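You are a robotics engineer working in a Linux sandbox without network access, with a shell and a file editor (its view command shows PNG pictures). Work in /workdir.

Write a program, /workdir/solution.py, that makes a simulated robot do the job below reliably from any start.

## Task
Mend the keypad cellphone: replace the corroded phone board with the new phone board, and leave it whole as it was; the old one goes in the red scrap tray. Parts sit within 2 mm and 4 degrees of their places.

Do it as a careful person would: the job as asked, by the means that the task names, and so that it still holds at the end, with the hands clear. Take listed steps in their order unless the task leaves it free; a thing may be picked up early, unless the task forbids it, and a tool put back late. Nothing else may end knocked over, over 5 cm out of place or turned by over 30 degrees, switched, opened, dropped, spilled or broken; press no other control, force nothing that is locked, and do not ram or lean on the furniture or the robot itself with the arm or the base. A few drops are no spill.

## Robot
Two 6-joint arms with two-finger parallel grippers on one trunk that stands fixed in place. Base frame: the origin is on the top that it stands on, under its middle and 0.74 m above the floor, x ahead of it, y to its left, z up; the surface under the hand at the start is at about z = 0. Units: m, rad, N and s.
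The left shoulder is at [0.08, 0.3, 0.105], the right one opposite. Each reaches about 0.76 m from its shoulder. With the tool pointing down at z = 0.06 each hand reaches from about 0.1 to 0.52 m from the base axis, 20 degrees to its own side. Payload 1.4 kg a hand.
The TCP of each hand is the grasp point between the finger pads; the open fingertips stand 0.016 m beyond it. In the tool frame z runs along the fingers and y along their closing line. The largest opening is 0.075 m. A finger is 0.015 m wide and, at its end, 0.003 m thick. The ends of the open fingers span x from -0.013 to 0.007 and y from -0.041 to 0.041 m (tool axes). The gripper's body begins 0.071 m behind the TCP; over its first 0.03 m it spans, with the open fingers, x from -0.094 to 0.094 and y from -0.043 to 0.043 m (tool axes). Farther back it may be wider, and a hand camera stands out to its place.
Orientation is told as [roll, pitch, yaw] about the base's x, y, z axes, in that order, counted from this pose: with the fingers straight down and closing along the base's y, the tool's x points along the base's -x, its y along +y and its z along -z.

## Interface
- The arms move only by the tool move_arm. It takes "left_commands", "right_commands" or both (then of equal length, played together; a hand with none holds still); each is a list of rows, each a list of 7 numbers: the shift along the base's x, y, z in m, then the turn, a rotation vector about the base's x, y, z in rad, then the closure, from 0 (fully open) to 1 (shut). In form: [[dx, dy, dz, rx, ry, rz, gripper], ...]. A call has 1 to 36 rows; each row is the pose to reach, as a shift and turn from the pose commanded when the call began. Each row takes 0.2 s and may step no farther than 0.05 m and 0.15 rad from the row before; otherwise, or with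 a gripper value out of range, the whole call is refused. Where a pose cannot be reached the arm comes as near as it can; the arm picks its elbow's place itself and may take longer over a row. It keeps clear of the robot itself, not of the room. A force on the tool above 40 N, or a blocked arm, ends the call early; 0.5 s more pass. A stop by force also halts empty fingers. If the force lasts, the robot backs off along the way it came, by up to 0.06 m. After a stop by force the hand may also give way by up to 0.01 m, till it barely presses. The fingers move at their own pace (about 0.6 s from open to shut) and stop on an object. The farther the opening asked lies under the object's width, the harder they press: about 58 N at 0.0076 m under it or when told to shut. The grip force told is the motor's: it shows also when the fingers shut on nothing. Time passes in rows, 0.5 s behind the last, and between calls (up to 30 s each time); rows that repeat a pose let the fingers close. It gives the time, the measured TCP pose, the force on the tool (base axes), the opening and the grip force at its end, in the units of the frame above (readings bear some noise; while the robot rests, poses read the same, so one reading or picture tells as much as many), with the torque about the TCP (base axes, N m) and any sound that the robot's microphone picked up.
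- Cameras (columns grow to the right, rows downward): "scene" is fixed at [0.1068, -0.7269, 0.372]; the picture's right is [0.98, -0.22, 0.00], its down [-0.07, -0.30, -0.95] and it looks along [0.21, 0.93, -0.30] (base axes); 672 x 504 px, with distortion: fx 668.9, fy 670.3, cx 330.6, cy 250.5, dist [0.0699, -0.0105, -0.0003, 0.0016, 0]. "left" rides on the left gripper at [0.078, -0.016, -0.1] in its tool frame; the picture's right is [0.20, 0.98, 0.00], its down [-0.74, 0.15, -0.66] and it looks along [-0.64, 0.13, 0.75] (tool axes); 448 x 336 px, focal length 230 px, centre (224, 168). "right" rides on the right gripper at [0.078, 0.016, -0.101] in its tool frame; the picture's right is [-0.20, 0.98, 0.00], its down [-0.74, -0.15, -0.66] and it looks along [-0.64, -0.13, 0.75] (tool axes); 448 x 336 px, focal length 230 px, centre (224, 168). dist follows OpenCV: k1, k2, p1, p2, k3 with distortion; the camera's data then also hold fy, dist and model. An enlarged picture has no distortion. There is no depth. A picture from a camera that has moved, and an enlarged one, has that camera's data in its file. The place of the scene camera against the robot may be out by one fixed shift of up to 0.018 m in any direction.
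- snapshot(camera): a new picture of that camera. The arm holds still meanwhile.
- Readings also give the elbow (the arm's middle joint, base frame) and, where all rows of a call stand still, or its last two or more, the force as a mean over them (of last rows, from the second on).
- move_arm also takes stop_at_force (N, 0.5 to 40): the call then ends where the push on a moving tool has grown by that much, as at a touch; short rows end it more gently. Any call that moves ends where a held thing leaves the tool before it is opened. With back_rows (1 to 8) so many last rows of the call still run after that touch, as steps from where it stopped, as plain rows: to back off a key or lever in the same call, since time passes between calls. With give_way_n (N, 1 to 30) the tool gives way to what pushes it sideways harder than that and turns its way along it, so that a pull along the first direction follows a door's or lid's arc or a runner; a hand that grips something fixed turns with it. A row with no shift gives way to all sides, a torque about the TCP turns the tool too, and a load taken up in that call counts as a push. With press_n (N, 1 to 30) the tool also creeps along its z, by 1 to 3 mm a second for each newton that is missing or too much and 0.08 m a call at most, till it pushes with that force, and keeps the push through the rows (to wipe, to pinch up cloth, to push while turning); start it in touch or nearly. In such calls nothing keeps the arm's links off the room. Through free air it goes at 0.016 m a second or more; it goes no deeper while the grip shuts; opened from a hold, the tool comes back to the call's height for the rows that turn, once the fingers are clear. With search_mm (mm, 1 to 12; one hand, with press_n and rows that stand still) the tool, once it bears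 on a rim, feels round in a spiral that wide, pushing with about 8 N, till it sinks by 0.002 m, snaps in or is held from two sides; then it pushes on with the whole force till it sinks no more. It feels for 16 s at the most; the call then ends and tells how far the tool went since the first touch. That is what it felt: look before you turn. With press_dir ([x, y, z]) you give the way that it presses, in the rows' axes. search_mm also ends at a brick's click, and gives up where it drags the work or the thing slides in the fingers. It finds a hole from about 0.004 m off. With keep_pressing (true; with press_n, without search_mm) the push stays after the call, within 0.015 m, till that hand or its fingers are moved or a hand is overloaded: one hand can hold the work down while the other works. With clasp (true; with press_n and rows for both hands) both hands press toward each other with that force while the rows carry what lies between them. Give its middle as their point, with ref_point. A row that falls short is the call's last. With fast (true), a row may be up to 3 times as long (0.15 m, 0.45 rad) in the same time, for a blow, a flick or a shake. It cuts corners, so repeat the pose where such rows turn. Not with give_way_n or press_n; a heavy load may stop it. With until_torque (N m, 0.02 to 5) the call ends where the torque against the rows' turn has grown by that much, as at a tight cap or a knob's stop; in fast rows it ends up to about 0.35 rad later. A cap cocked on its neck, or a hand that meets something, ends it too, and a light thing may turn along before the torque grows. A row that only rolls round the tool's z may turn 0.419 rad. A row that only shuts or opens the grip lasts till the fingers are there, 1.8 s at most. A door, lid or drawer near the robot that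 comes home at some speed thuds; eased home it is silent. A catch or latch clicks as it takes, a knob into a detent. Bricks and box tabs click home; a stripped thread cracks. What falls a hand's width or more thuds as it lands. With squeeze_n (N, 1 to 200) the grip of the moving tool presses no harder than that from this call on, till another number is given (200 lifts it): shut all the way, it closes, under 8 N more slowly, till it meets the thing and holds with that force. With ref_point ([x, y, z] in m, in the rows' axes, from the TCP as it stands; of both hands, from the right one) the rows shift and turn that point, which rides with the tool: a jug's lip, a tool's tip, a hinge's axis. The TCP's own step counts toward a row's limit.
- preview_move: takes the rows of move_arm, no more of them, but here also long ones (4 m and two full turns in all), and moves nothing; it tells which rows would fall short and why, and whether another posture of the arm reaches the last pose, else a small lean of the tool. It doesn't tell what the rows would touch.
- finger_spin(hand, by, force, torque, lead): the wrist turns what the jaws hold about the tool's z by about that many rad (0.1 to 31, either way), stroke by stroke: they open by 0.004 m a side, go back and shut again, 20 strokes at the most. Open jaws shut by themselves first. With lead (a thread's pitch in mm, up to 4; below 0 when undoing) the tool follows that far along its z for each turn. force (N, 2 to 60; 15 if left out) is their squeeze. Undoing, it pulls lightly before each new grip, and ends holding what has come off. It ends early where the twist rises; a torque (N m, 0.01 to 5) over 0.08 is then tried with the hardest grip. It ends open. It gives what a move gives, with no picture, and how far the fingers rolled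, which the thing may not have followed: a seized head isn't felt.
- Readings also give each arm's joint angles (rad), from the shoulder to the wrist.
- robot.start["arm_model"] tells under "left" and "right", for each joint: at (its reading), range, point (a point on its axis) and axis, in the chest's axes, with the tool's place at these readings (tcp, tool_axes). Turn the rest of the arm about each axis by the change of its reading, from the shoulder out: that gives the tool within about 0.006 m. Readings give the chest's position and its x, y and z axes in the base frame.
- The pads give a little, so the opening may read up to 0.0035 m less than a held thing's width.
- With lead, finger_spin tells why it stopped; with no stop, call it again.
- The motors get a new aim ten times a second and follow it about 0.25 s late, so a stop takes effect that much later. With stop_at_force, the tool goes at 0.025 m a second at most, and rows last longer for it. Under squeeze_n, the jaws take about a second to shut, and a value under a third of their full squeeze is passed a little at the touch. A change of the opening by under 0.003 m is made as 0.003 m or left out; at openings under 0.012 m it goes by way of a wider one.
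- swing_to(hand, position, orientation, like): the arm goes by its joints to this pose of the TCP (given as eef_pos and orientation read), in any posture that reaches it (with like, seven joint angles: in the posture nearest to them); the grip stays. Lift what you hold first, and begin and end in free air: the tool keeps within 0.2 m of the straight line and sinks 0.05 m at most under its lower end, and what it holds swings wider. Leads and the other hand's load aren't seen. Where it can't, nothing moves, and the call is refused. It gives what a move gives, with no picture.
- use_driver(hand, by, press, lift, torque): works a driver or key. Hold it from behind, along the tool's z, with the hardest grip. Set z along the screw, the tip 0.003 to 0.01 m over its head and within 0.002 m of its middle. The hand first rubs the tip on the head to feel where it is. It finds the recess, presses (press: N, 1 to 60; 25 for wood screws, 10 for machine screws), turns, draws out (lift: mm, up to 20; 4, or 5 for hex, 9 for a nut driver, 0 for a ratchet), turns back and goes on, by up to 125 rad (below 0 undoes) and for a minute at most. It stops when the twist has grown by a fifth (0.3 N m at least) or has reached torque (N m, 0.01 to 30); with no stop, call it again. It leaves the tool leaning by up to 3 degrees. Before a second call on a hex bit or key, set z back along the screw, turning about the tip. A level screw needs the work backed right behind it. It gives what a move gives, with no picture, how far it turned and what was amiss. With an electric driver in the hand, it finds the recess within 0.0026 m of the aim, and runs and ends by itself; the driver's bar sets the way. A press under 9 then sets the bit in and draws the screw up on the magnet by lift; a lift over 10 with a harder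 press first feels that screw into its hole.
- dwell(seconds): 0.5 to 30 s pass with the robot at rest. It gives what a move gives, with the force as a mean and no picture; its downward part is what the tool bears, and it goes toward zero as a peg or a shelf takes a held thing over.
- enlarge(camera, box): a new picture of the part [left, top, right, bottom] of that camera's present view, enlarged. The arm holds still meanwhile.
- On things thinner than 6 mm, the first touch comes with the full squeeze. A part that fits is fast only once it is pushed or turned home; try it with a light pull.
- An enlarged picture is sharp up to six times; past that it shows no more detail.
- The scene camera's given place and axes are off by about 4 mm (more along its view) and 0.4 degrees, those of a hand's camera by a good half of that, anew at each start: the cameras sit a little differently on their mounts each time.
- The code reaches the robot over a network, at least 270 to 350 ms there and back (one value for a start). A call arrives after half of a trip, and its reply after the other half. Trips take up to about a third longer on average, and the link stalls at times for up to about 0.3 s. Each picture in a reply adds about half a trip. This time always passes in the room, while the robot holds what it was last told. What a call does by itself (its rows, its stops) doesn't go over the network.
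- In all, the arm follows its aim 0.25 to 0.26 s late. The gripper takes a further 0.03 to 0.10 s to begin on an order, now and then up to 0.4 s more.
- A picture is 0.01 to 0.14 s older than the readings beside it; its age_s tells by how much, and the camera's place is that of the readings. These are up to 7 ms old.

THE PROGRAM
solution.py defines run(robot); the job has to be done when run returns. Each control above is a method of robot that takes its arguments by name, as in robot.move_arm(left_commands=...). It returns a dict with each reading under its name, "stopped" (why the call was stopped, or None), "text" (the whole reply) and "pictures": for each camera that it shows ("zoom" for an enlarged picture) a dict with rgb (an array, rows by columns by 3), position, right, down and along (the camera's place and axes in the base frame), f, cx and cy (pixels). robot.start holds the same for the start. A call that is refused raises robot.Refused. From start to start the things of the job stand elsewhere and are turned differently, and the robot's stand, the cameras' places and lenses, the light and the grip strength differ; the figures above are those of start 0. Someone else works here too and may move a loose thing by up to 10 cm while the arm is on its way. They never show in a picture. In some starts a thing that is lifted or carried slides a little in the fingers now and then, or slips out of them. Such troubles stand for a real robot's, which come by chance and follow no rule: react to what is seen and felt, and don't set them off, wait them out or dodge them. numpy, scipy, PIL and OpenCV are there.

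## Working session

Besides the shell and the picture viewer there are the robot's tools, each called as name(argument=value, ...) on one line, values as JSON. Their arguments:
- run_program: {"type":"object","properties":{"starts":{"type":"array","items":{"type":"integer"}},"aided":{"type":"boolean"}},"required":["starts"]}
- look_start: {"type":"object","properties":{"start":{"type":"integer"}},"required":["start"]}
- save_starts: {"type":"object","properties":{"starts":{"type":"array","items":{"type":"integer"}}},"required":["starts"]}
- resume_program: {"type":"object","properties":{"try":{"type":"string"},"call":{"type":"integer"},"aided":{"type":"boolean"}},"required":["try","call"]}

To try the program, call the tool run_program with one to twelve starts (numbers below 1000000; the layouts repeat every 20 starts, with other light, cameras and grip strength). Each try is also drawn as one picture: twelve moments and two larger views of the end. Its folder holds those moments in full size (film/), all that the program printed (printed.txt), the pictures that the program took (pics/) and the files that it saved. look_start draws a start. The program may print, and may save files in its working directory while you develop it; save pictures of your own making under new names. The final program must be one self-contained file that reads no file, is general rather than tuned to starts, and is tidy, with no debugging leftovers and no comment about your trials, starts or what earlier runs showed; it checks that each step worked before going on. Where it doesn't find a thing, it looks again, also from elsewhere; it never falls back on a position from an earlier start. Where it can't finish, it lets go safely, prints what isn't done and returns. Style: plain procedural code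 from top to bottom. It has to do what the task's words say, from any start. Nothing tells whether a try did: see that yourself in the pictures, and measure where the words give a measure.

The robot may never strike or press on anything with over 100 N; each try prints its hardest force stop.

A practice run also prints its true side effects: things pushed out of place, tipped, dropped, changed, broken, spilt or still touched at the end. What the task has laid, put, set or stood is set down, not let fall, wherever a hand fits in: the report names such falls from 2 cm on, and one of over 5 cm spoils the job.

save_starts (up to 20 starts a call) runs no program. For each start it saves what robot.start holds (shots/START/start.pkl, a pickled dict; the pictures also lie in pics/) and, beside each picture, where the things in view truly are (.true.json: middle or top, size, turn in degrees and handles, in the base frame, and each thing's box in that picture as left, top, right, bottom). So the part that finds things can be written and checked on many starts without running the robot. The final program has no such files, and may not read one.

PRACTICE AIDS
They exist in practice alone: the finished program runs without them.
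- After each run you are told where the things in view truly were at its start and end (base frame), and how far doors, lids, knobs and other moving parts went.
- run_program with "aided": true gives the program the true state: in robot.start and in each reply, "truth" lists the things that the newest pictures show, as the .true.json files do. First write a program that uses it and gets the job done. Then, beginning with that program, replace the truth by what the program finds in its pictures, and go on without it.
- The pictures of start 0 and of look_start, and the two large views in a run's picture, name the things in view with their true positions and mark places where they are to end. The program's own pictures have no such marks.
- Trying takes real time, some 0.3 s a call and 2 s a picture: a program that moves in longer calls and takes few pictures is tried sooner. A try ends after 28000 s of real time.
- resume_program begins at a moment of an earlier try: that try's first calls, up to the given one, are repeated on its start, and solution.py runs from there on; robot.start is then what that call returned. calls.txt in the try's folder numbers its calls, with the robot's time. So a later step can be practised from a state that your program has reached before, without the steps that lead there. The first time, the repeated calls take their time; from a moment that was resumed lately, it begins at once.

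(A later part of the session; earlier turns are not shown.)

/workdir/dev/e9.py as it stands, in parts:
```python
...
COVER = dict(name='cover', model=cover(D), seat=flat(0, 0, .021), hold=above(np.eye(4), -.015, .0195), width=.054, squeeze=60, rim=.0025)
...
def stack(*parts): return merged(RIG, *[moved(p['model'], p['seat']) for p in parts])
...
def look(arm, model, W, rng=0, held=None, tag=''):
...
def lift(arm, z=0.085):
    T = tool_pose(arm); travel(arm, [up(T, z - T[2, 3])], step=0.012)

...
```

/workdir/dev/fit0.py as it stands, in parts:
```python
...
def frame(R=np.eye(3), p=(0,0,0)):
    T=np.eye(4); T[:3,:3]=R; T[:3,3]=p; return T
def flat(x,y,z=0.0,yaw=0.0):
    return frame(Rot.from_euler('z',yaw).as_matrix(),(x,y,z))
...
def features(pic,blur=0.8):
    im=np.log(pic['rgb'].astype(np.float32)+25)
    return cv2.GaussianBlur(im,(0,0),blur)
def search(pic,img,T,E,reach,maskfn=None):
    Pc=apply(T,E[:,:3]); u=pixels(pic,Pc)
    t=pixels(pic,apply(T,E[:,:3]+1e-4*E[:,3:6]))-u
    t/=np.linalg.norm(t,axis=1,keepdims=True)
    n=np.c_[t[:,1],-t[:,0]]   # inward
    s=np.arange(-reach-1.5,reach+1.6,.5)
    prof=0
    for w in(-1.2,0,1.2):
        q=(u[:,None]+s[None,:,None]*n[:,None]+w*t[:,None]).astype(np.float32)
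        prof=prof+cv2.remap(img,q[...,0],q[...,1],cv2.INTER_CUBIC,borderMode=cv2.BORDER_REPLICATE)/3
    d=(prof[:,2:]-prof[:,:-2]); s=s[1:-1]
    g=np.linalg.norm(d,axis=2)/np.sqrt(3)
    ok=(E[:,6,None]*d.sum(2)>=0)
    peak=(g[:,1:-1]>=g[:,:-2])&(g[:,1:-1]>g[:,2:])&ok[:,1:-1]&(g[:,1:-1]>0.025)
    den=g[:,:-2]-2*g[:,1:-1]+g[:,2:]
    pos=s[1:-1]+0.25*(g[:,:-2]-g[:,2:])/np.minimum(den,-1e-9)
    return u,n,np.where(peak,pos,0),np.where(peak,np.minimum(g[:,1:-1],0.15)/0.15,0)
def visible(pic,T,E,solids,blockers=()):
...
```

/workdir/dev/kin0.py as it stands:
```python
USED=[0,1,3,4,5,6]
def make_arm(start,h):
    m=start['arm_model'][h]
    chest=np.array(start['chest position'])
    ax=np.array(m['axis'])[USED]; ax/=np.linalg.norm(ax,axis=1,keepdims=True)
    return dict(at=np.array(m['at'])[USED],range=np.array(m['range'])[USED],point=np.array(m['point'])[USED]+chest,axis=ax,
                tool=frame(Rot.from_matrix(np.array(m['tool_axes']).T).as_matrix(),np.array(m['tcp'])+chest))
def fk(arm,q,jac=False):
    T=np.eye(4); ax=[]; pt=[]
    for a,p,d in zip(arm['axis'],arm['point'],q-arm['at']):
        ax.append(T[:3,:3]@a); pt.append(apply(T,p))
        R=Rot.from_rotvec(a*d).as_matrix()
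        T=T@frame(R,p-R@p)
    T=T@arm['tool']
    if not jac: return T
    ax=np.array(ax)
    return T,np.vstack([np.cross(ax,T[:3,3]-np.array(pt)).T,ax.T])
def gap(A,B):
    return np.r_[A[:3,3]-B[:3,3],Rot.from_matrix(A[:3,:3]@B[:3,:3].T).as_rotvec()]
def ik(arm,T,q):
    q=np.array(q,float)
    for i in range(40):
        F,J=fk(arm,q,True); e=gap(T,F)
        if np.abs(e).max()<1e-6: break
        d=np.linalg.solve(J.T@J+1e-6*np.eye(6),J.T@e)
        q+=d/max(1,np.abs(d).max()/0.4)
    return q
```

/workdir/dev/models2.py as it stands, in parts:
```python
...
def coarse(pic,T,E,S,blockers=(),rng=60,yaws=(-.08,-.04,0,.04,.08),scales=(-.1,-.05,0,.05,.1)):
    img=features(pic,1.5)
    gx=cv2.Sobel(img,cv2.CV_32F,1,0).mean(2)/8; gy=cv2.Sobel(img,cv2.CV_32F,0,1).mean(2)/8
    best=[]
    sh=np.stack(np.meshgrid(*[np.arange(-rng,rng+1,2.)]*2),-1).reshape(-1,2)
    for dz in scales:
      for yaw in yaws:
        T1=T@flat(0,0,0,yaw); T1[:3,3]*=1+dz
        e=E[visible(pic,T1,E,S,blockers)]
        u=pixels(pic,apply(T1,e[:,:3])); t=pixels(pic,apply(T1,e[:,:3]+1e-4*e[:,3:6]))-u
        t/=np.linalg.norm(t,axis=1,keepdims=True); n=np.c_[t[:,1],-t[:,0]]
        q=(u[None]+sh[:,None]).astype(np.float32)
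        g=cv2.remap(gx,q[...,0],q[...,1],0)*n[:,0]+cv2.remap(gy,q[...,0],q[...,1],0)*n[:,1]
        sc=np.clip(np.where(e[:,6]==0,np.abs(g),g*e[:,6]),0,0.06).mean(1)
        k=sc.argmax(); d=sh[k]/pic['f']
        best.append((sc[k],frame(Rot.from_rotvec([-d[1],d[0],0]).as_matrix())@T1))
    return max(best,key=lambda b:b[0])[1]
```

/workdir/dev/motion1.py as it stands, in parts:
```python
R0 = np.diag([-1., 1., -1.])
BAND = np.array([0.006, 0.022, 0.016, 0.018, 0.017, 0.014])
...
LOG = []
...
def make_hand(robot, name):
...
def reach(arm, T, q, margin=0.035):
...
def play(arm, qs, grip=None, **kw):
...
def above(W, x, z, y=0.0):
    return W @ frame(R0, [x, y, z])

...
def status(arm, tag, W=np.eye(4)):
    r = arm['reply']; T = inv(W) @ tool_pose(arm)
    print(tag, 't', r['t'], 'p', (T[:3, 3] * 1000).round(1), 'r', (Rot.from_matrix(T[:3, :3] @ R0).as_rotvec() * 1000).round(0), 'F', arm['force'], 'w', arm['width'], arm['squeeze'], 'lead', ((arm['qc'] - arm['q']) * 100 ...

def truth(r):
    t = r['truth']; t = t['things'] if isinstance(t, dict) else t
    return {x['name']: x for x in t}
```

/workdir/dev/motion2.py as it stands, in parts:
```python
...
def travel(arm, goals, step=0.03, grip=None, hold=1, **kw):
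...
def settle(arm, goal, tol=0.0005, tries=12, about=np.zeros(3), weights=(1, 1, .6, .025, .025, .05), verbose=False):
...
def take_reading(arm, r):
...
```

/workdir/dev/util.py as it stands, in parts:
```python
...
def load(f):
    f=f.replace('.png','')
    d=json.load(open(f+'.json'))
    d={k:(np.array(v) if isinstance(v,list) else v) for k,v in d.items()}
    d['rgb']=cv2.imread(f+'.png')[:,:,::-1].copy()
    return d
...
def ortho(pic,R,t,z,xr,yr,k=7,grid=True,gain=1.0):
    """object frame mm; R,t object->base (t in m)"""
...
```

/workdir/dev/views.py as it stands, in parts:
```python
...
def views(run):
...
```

```bash
cd /workdir; sed -n '1,12p' runs/013_start4/calls.txt | cut -c1-500; python - <<'E'
import pickle,numpy as np
np.set_printoptions(precision=0, suppress=True, linewidth=220)
for run in('013_start4','013_start15'):
  L=pickle.load(open(f'/workdir/runs/{run}/log.pkl','rb'))
  M=[l for l in L if l[0]=='move']
  print(run)
  for l in M[::60]: print(l[3]['t'],l[3]['right_joint angles'],l[3]['right_eef_pos'],l[3]['chest position'])
E
```

```text
1 2.1 s move_arm
2 7.7 s move_arm
3 8.0 s enlarge
4 10.7 s move_arm
5 14.2 s move_arm
6 14.5 s enlarge
7 17.2 s move_arm
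8 20.4 s move_arm
9 20.7 s enlarge
10 23.5 s move_arm
11 28.7 s move_arm
12 29.1 s enlarge
013_start4
2.1 [0.01, 0.445, 0.0, 1.267, 1.443, 1.548, 0.014] [0.3972, -0.2922, 0.1286] [-0.0001, -0.0, 0.105]
127.3 [0.009, 0.445, 0.0, 1.267, 1.443, 1.548, 0.014] [0.3971, -0.2924, 0.1286] [-0.0001, -0.0, 0.105]
225.2 [0.009, 0.445, 0.0, 1.267, 1.443, 1.548, 0.014] [0.3971, -0.2924, 0.1286] [-0.0001, -0.0, 0.105]
319.1 [0.009, 0.445, 0.0, 1.267, 1.443, 1.548, 0.014] [0.3971, -0.2925, 0.1286] [-0.0001, -0.0, 0.105]
414.1 [0.009, 0.445, 0.0, 1.267, 1.443, 1.548, 0.014] [0.3971, -0.2924, 0.1286] [-0.0001, -0.0, 0.105]
547.1 [0.009, 0.445, 0.0, 1.267, 1.443, 1.55, 0.014] [0.3971, -0.2925, 0.1286] [-0.0001, -0.0, 0.105]
641.2 [0.009, 0.445, 0.0, 1.267, 1.443, 1.55, 0.014] [0.3971, -0.2925, 0.1286] [-0.0001, -0.0, 0.105]
738.1 [0.009, 0.445, 0.0, 1.267, 1.443, 1.55, 0.014] [0.3971, -0.2925, 0.1286] [-0.0001, -0.0, 0.105]
836.3 [0.009, 0.445, 0.0, 1.267, 1.443, 1.55, 0.014] [0.3971, -0.2925, 0.1286] [-0.0001, -0.0, 0.105]
968.8 [0.009, 0.445, 0.0, 1.267, 1.443, 1.55, 0.014] [0.3971, -0.2925, 0.1286] [-0.0001, -0.0, 0.105]
1065.1 [0.009, 0.445, 0.0, 1.267, 1.443, 1.55, 0.014] [0.3971, -0.2925, 0.1286] [-0.0001, -0.0, 0.105]
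1161.8 [0.009, 0.445, 0.0, 1.267, 1.443, 1.55, 0.014] [0.3971, -0.2925, 0.1286] [-0.0001, -0.0, 0.105]
1254.4 [0.009, 0.445, 0.0, 1.267, 1.443, 1.55, 0.014] [0.3971, -0.2925, 0.1286] [-0.0001, -0.0, 0.105]
1353.7 [0.009, 0.445, 0.0, 1.267, 1.443, 1.55, 0.014] [0.3971, -0.2925, 0.1286] [-0.0001, -0.0, 0.105]
013_start15
2.0 [0.009, 0.466, 0.0, 1.25, 1.457, 1.553, 0.017] [0.3981, -0.2931, 0.1264] [0.0, 0.0, 0.1052]
130.8 [0.009, 0.466, 0.0, 1.25, 1.457, 1.553, 0.017] [0.3979, -0.2933, 0.1262] [0.0, 0.0, 0.1052]
230.3 [0.009, 0.466, 0.0, 1.25, 1.457, 1.553, 0.017] [0.3979, -0.2933, 0.1262] [0.0, 0.0, 0.1052]
327.0 [0.009, 0.466, 0.0, 1.25, 1.457, 1.553, 0.017] [0.3979, -0.2933, 0.1262] [0.0, 0.0, 0.1052]
431.1 [0.009, 0.466, 0.0, 1.25, 1.457, 1.553, 0.017] [0.3979, -0.2933, 0.1262] [0.0, 0.0, 0.1052]
568.9 [0.009, 0.466, 0.0, 1.25, 1.457, 1.553, 0.017] [0.3979, -0.2934, 0.1262] [0.0, 0.0, 0.1052]
669.4 [0.009, 0.466, 0.0, 1.25, 1.457, 1.553, 0.017] [0.3979, -0.2934, 0.1262] [0.0, 0.0, 0.1052]
766.9 [0.009, 0.466, 0.0, 1.25, 1.457, 1.553, 0.017] [0.3979, -0.2934, 0.1262] [0.0, 0.0, 0.1052]
866.3 [0.009, 0.466, 0.0, 1.25, 1.457, 1.553, 0.017] [0.3979, -0.2934, 0.1262] [0.0, 0.0, 0.1052]
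1001.0 [0.009, 0.466, 0.0, 1.25, 1.457, 1.553, 0.017] [0.398, -0.2934, 0.1262] [0.0, 0.0, 0.1052]
1101.8 [0.009, 0.466, 0.0, 1.25, 1.457, 1.553, 0.017] [0.3979, -0.2934, 0.1262] [0.0, 0.0, 0.1052]
1198.4 [0.009, 0.466, 0.0, 1.25, 1.457, 1.553, 0.017] [0.3979, -0.2934, 0.1262] [0.0, 0.0, 0.1052]
1297.8 [0.009, 0.466, 0.0, 1.25, 1.457, 1.553, 0.017] [0.3979, -0.2934, 0.1262] [0.0, 0.0, 0.1052]
```

```bash
cd /workdir; cat > dev/e10.py <<'E'
import pickle
np.set_printoptions(precision=1, suppress=True, linewidth=200)
def feel(arm, tag):
    q = arm['q'].copy(); ends = []
    a = (BAND + 0.025) * [1, 1, 1, -1, 1, 1]
    for s in (1, -1, 1, -1):
        play(arm, [q + s * a * k for k in (.4, .7, .85, 1, 1, 1)]); ends.append(arm['q'] - q)
    e = np.array(ends)
    print(tag, 'offset', e[:2].mean(0) * 1000, e[2:].mean(0) * 1000, 'band', (np.abs(a) - np.abs(e[0] - e[1]) / 2) * 1000, (np.abs(a) - np.abs(e[2] - e[3]) / 2) * 1000)
    play(arm, [arm['q']])
def body(robot):
    arm = make_hand(robot, 'left')
    c = truth(robot.start)['blue back cover']['centre']
    W = flat(c[0], c[1], 0, -np.pi/2); G = above(W, -0.03, 0.085)
    travel(arm, [G]); feel(arm, 'start')
    for i in range(50):
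        d = np.array([0.00004, 0.0004, 0, 0.0004, 0, 0.00004])
        r = robot.move_arm(left_commands=[[*map(float, d), 0.0]])
        arm['cmd'] = frame(Rot.from_rotvec(d[3:]).as_matrix() @ arm['cmd'][:3, :3], arm['cmd'][:3, 3] + d[:3])
    take_reading(arm, r); arm['qc'] = reach(arm, arm['cmd'], arm['qc'])
    travel(arm, [G]); feel(arm, 'small')
    def sync():
        T = arm['read']
        r = robot.swing_to(hand='left', position=[float(x) for x in T[:3, 3] + [0, 0, .005]], orientation=[float(x) for x in Rot.from_matrix(T[:3, :3] @ R0).as_euler('xyz')])
        print(r['text'][:60].replace('\n', ' '), [l for l in r['text'].split('\n') if not l.startswith(('t:', 'left_', 'right_', 'chest'))])
        arm['cmd'] = flat(0, 0, .005) @ T; arm['qc'] = reach(arm, arm['cmd'], arm['qc']); take_reading(arm, r)
        print('after swing', gap(arm['read'], arm['cmd']) * 1000)
    sync(); feel(arm, 'swing')
    rs = np.random.RandomState(1); q0 = arm['q'].copy()
    for k in range(150):
        play(arm, [q0 + rs.uniform(-.03, .03, 6), q0 + rs.uniform(-.003, .003, 6)])
    feel(arm, 'random')
    for k in range(6):
        travel(arm, [above(W @ flat(0, 0, 0, 2.2), 0.02, 0.09)]); travel(arm, [above(flat(.25, .35), 0, 0.09)]); travel(arm, [G])
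    feel(arm, 'far')
    sync(); feel(arm, 'swing')
    W = look(arm, stack(COVER), W, 50, tag='rig+cover')
    travel(arm, [above(W, 0, 0.058)], grip=1.0, step=0.01); settle(arm, above(W, 0, 0.053), 0.001)
    for n in (10, 25):
        r = robot.move_arm(left_commands=[[0, 0, 0, 0, 0, 0, 1.0]] * 12, press_n=n); take_reading(arm, r); print(r['text']); status(arm, 'pressed', W)
    arm['qc'] = arm['q'].copy(); arm['cmd'] = arm['read'].copy()
    play(arm, [arm['qc']] * 3); status(arm, 'still', W)
    lift(arm); feel(arm, 'after press')
    sync(); feel(arm, 'swing')
def run(robot):
    try: body(robot)
    finally: pickle.dump(LOG, open('log.pkl', 'wb'))
E
cd dev; cat fit0.py kin0.py models2.py motion1.py motion2.py e9.py e10.py > ../solution.py
```

```text
(no output)
```

run_program(starts=[4], aided=true)

```text
start 4: the program ran to its end; ended at 424 s after 271 calls; force stops 0; side effects: none; picture: runs/014_start4/film.png
truly, at the start (base frame, m): new phone board middle [0.458, 0.208, 0.007], turned -72.0 degrees; blue back cover middle [0.375, 0.08, 0.028], turned -90.0 degrees; scrap top [0.281, -0.175, 0.004], turned -65.0 degrees; red scrap tray middle [0.281, -0.175, 0.013], turned -65.0 degrees; leaflet middle [0.624, 0.06, 0.133], turned -90.0 degrees
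truly, at the end (base frame, m): new phone board middle [0.458, 0.208, 0.007], turned -72.0 degrees; blue back cover middle [0.375, 0.08, 0.028], turned -90.0 degrees; scrap top [0.281, -0.175, 0.004], turned -65.0 degrees; red scrap tray middle [0.281, -0.175, 0.013], turned -65.0 degrees; leaflet middle [0.624, 0.06, 0.133], turned -90.0 degrees
.0]]
t: 397.1
left_eef_pos: [0.3739, 0.0836, 0.051]
left_orientation: [0.003, -0.019, -1.531]
left_wrist_force: [5.8, -4.7, 12.7]
left_mean force: [4.15, -3.6, 9.02]
left_ft_torque: [0.06, 0.21, -0.05]
left_grip_width: 0.0
left_grip_force: 43.2
left_joint angles: [0.684, 0.541, 0.0, 1.424, 1.161, 1.559, -0.846]
left_elbow: [0.181, 0.2011, 0.3309]
right_eef_pos: [0.3971, -0.2925, 0.1286]
right_orientation: [0.021, 0.014, -0.005]
right_wrist_force: [0.6, -0.2, 0.8]
right_mean force: [0.09, -0.12, 0.16]
right_ft_torque: [0.01, -0.02, -0.01]
right_grip_width: 0.075
right_grip_force: 0.0
right_joint angles: [0.009, 0.445, 0.0, 1.267, 1.443, 1.548, 0.014]
right_elbow: [0.194, -0.2991, 0.3431]
left joints allow a turn about the tool's z of: [1.222, -2.967]
chest position: [-0.0001, -0.0, 0.105]
chest axes: [[1.0, 0.0, 0.0001], [0.0, 1.0, 0.0], [-0.0001, 0.0, 1.0]]
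pressed t 397.1 p [-0.9 -0.6 50.3] r [-9. -1.  1.] F [ 5.8 -4.7 12.7] w 0.0 43.2 lead [ -1.   4. -21.  18.  -1.   0.]
t: 400.4
left_eef_pos: [0.3734, 0.0844, 0.049]
left_orientation: [0.037, -0.026, -1.536]
left_wrist_force: [-0.3, -3.1, 25.1]
left_mean force: [1.81, -3.23, 20.8]
left_ft_torque: [0.12, 0.23, -0.05]
left_grip_width: 0.0
left_grip_force: 43.5
left_joint angles: [0.691, 0.511, 0.0, 1.48, 1.107, 1.576, -0.843]
left_elbow: [0.1751, 0.205, 0.3349]
right_eef_pos: [0.3971, -0.2925, 0.1286]
right_orientation: [0.021, 0.014, -0.005]
right_wrist_force: [-0.1, -0.6, -0.2]
right_mean force: [0.04, 0.02, -0.03]
right_ft_torque: [0.0, -0.06, 0.0]
right_grip_width: 0.075
right_grip_force: 0.0
right_joint angles: [0.009, 0.445, 0.0, 1.267, 1.443, 1.548, 0.014]
right_elbow: [0.194, -0.2991, 0.3431]
left joints allow a turn about the tool's z of: [1.222, -2.967]
chest position: [-0.0001, -0.0, 0.105]
chest axes: [[1.0, 0.0, 0.0003], [0.0, 1.0, 0.0001], [-0.0003, -0.0001, 1.0]]
pressed t 400.4 p [-1.7 -1.1 48.3] r [25. -8. -3.] F [-0.3 -3.1 25.1] w 0.0 43.5 lead [ -7.  35. -76.  72. -18.  -3.]
still t 401.9 p [-1.7 -1.1 48.3] r [26. -7. -3.] F [-1.3 -2.9 26.5] w 0.0 42.9 lead [-1.  0. -1.  1. -2. -0.]
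after press offset [ 7.   6.2 10.1 -9.4 15.5 10.5] [  9.8   2.3  17.6 -17.5  21.9  13.1] band [ 7.3 33.7 38.3 41.2 -6.2 19.5] [ 7.7 32.3 39.2 42.5 -6.1 18.9]
t: 414.6 left_eef_pos: [0.374, 0.0854, 0.0522] left_orientat []
after swing [ 0.   0.8 -1.9  0.8 -3.9  0.7]
swing offset [ 2.3 -6.8 -4.3  3.9 12.1  2. ] [ 3.1 -6.1 -4.5  7.3  4.7  2.4] band [ 6.  38.3 27.5 29.4  6.8 19. ] [ 8.7 41.3 26.1 32.8 13.4 20.5]
```

```bash
cd /workdir; cat runs/014_start4/printed.txt | grep -v "^right_\|^chest"
```

```text
mount 0.9411764705882353 [ 2.4 -4.1 -1.1]
start offset [-3.3  5.4 -0.  -0.3 -2.  -4.6] [-2.2  5.3  3.2 -0.4  0.4 -2. ] band [ 5.7 28.  13.9 19.8 16.5 15.5] [ 7.7 28.6 18.3 23.3 19.4 17.9]
small offset [ 1.  -1.4 10.4 -1.  -2.   0.4] [ 0.6 -4.1 14.3 -6.4 -0.3  0.4] band [ 8.  26.1 20.9 24.2 19.5 13.5] [ 8.3 27.  19.6 23.3 20.9 17.5]
t: 78.2 left_eef_pos: [0.374, 0.1162, 0.0933] left_orientati []
after swing [-0.2  0.5 -4.8  0.8  1.9  0.9]
swing offset [2.4 4.9 2.8 1.1 0.9 1. ] [-0.8  4.3 -2.9  1.7 -2.1  0. ] band [ 8.4 28.8 11.2 16.1 18.8 16.9] [ 9.  28.7 12.2 20.4 19.  18. ]
random offset [-0.1  4.5  1.1  5.1  0.8  3.3] [-1.5  4.9 -0.3  2.8 -3.5 -0.5] band [ 7.8 30.6 14.7 21.4 18.9 14.4] [ 7.3 31.4 10.4 16.9 17.1 14.6]
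far offset [-1.   5.6  2.1  2.6 -2.5  0.6] [-1.5  4.8  0.4  3.7  0.3 -1.9] band [ 6.2 29.8 16.3 20.4 17.4 15.5] [ 7.  30.4 10.7 18.8 20.5 15. ]
t: 377.7 left_eef_pos: [0.3798, 0.1133, 0.0942] left_orienta []
after swing [-0.4  0.3 -4.9  1.1  1.6  0. ]
swing offset [ 0.2  2.9  6.7 -1.6 -0.4 -0.5] [ 0.6  1.   7.8 -0.6 -0.6  0.6] band [ 5.9 31.8 11.9 17.6 16.9 18.4] [ 7.7 25.1 20.4 26.2 18.8 15.5]
   look rig+cover 0.66 304 0.26 dW [-2.7 -0.5  0.   0.   0.  39.4] [0.2 0.1 0.3 3.6 3.  1.2] tilt [0. 0. 0.] rise -0.0007
   settle 2 [ -0.4  -0.5  -0.5   0.6 -11.5  -2. ] kick [[15.0, 34.0, 27.0, 32.0, 31.0, 19.0], [15.0, 37.0, 27.0, 33.0, 29.0, 19.0]]
t: 397.1
left_eef_pos: [0.3739, 0.0836, 0.051]
left_orientation: [0.003, -0.019, -1.531]
left_wrist_force: [5.8, -4.7, 12.7]
left_mean force: [4.15, -3.6, 9.02]
left_ft_torque: [0.06, 0.21, -0.05]
left_grip_width: 0.0
left_grip_force: 43.2
left_joint angles: [0.684, 0.541, 0.0, 1.424, 1.161, 1.559, -0.846]
left_elbow: [0.181, 0.2011, 0.3309]
left joints allow a turn about the tool's z of: [1.222, -2.967]
pressed t 397.1 p [-0.9 -0.6 50.3] r [-9. -1.  1.] F [ 5.8 -4.7 12.7] w 0.0 43.2 lead [ -1.   4. -21.  18.  -1.   0.]
t: 400.4
left_eef_pos: [0.3734, 0.0844, 0.049]
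left_orientation: [0.037, -0.026, -1.536]
left_wrist_force: [-0.3, -3.1, 25.1]
left_mean force: [1.81, -3.23, 20.8]
left_ft_torque: [0.12, 0.23, -0.05]
left_grip_width: 0.0
left_grip_force: 43.5
left_joint angles: [0.691, 0.511, 0.0, 1.48, 1.107, 1.576, -0.843]
left_elbow: [0.1751, 0.205, 0.3349]
left joints allow a turn about the tool's z of: [1.222, -2.967]
pressed t 400.4 p [-1.7 -1.1 48.3] r [25. -8. -3.] F [-0.3 -3.1 25.1] w 0.0 43.5 lead [ -7.  35. -76.  72. -18.  -3.]
still t 401.9 p [-1.7 -1.1 48.3] r [26. -7. -3.] F [-1.3 -2.9 26.5] w 0.0 42.9 lead [-1.  0. -1.  1. -2. -0.]
after press offset [ 7.   6.2 10.1 -9.4 15.5 10.5] [  9.8   2.3  17.6 -17.5  21.9  13.1] band [ 7.3 33.7 38.3 41.2 -6.2 19.5] [ 7.7 32.3 39.2 42.5 -6.1 18.9]
t: 414.6 left_eef_pos: [0.374, 0.0854, 0.0522] left_orientat []
after swing [ 0.   0.8 -1.9  0.8 -3.9  0.7]
swing offset [ 2.3 -6.8 -4.3  3.9 12.1  2. ] [ 3.1 -6.1 -4.5  7.3  4.7  2.4] band [ 6.  38.3 27.5 29.4  6.8 19. ] [ 8.7 41.3 26.1 32.8 13.4 20.5]
```

```bash
cd /workdir; python - <<'E'
s=open('dev/fit0.py').read()
s=s.replace('''    im=np.log(pic['rgb'].astype(np.float32)+25)
    return cv2.GaussianBlur(im,(0,0),blur)''','''    return cv2.GaussianBlur(pic['rgb'].astype(np.float32)+25,(0,0),blur)''')
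s=s.replace('''    g=np.linalg.norm(d,axis=2)/np.sqrt(3)
    ok=(E[:,6,None]*d.sum(2)>=0)
    peak=(g[:,1:-1]>=g[:,:-2])&(g[:,1:-1]>g[:,2:])&ok[:,1:-1]&(g[:,1:-1]>0.025)''','''    g=np.linalg.norm(d,axis=2)
    c=np.linalg.norm(d/prof[:,1:-1],axis=2)[:,1:-1]/np.sqrt(3)
    ok=(E[:,6,None]*d.sum(2)>=0)
    peak=(g[:,1:-1]>=g[:,:-2])&(g[:,1:-1]>g[:,2:])&ok[:,1:-1]&(c>0.025)''')
s=s.replace("np.minimum(g[:,1:-1],0.15)/0.15","np.minimum(c,0.15)/0.15")
open('dev/fit0.py','w').write(s)
s=open('dev/models2.py').read()
s=s.replace("img=features(pic,1.5)","img=np.log(features(pic,1.5))")
open('dev/models2.py','w').write(s)
E
python dev/views.py 013_start4 | tr -d "'" | cut -c1-1500; python dev/views.py 013_start15 | tr -d "'" | cut -c1-1500
```

```text
[(004, rig+cover), (008, rig+cover), (012, rig+cover), (016, rig+cover), (020, rig+cover), (024, rig+cover), (027, rig+cover), (031, rig+cover), (040, rig+cover), (315, cover), (315, rig+board+battery), (325, rig+board+battery), (328, rig+board+battery), (331, rig+board+battery), (335, rig+board+battery), (338, rig+board+battery), (341, rig+board+battery), (345, rig+board+battery), (348, rig+board+battery), (360, rig+board+battery), (593, battery), (593, rig+board), (604, rig+board), (607, rig+board), (610, rig+board), (613, rig+board), (616, rig+board), (619, rig+board), (622, rig+board), (626, rig+board), (634, rig+board), (864, board), (864, rig), (877, rig), (880, rig), (883, rig), (886, rig), (889, rig), (893, rig)]
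[(004, rig+cover), (008, rig+cover), (012, rig+cover), (016, rig+cover), (020, rig+cover), (024, rig+cover), (028, rig+cover), (033, rig+cover), (043, rig+cover), (289, cover), (289, rig+board+battery), (298, rig+board+battery), (301, rig+board+battery), (304, rig+board+battery), (307, rig+board+battery), (311, rig+board+battery), (314, rig+board+battery), (317, rig+board+battery), (322, rig+board+battery), (328, rig+board+battery), (555, battery), (555, rig+board), (565, rig+board), (568, rig+board), (571, rig+board), (574, rig+board), (577, rig+board), (580, rig+board), (584, rig+board), (586, rig+board), (590, rig+board), (828, board), (828, rig), (837, rig), (841, rig), (844, rig), (847, rig), (850, rig), (853, rig)]
```

```bash
cd /workdir; python dev/views.py 013_start15 837 841 844 850
```

```text
(no output)
```

View /workdir/pics/a.png

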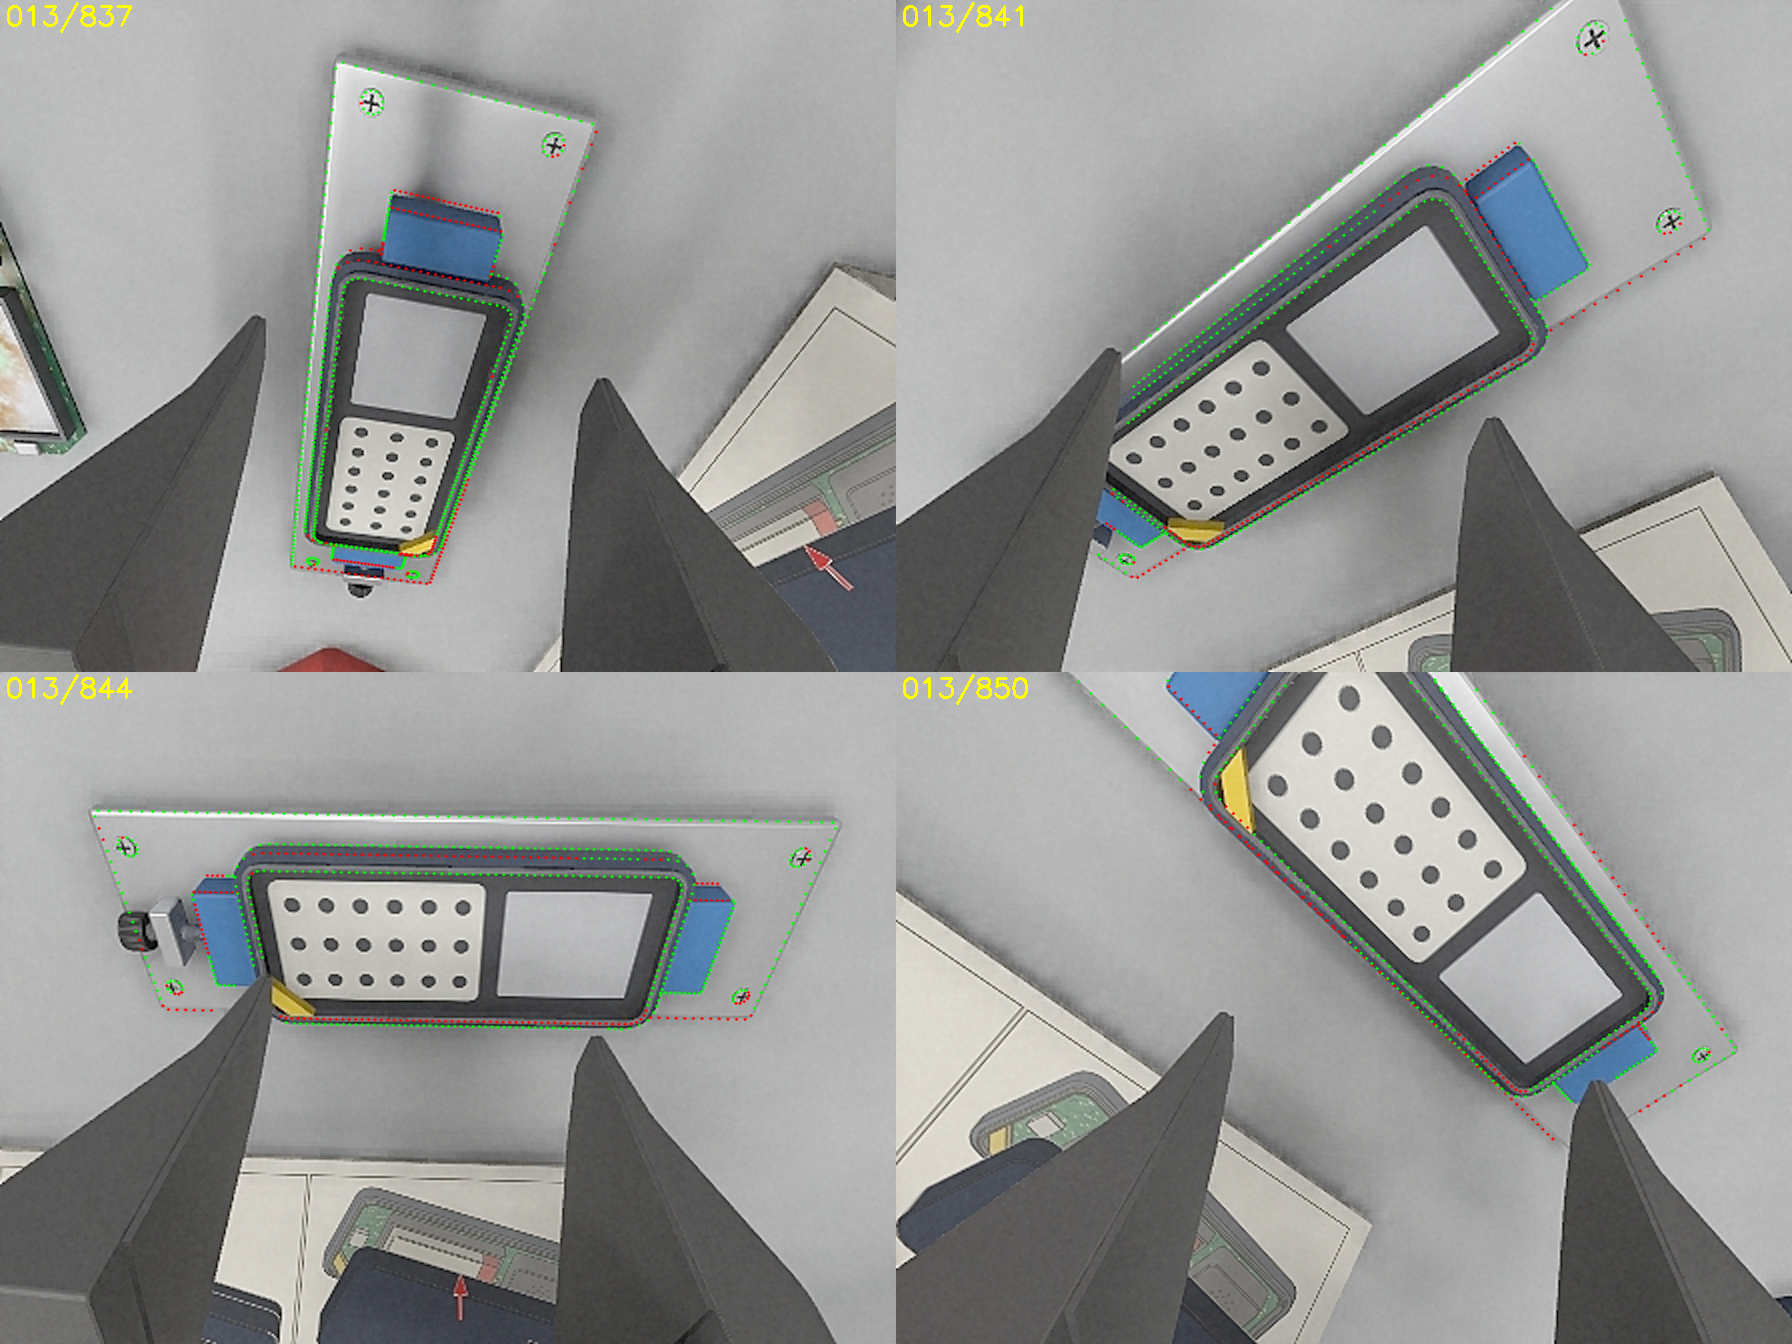

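```bash
cd /workdir; cat > dev/t12.py <<'E'
from views import *
from util import ortho
vs={v['file']:v for v in views('013_start15')}
ims=[]
for n,z in(('844',17.5),('850',17.5),('850',23.5)):
    v=vs[n]; T=v['T']; p=dict(v['p']); p.update(position=np.zeros(3),right=np.array([1,0,0.]),down=np.array([0,1,0.]),along=np.array([0,0,1.]))
    ims.append(ortho(p,T[:3,:3],T[:3,3],z,(-80,80),(-30,30),k=8,gain=1.2))
cv2.imwrite('/workdir/pics/a.png',np.vstack(ims))
E
cd dev; python t12.py
```

```text
(no output)
```

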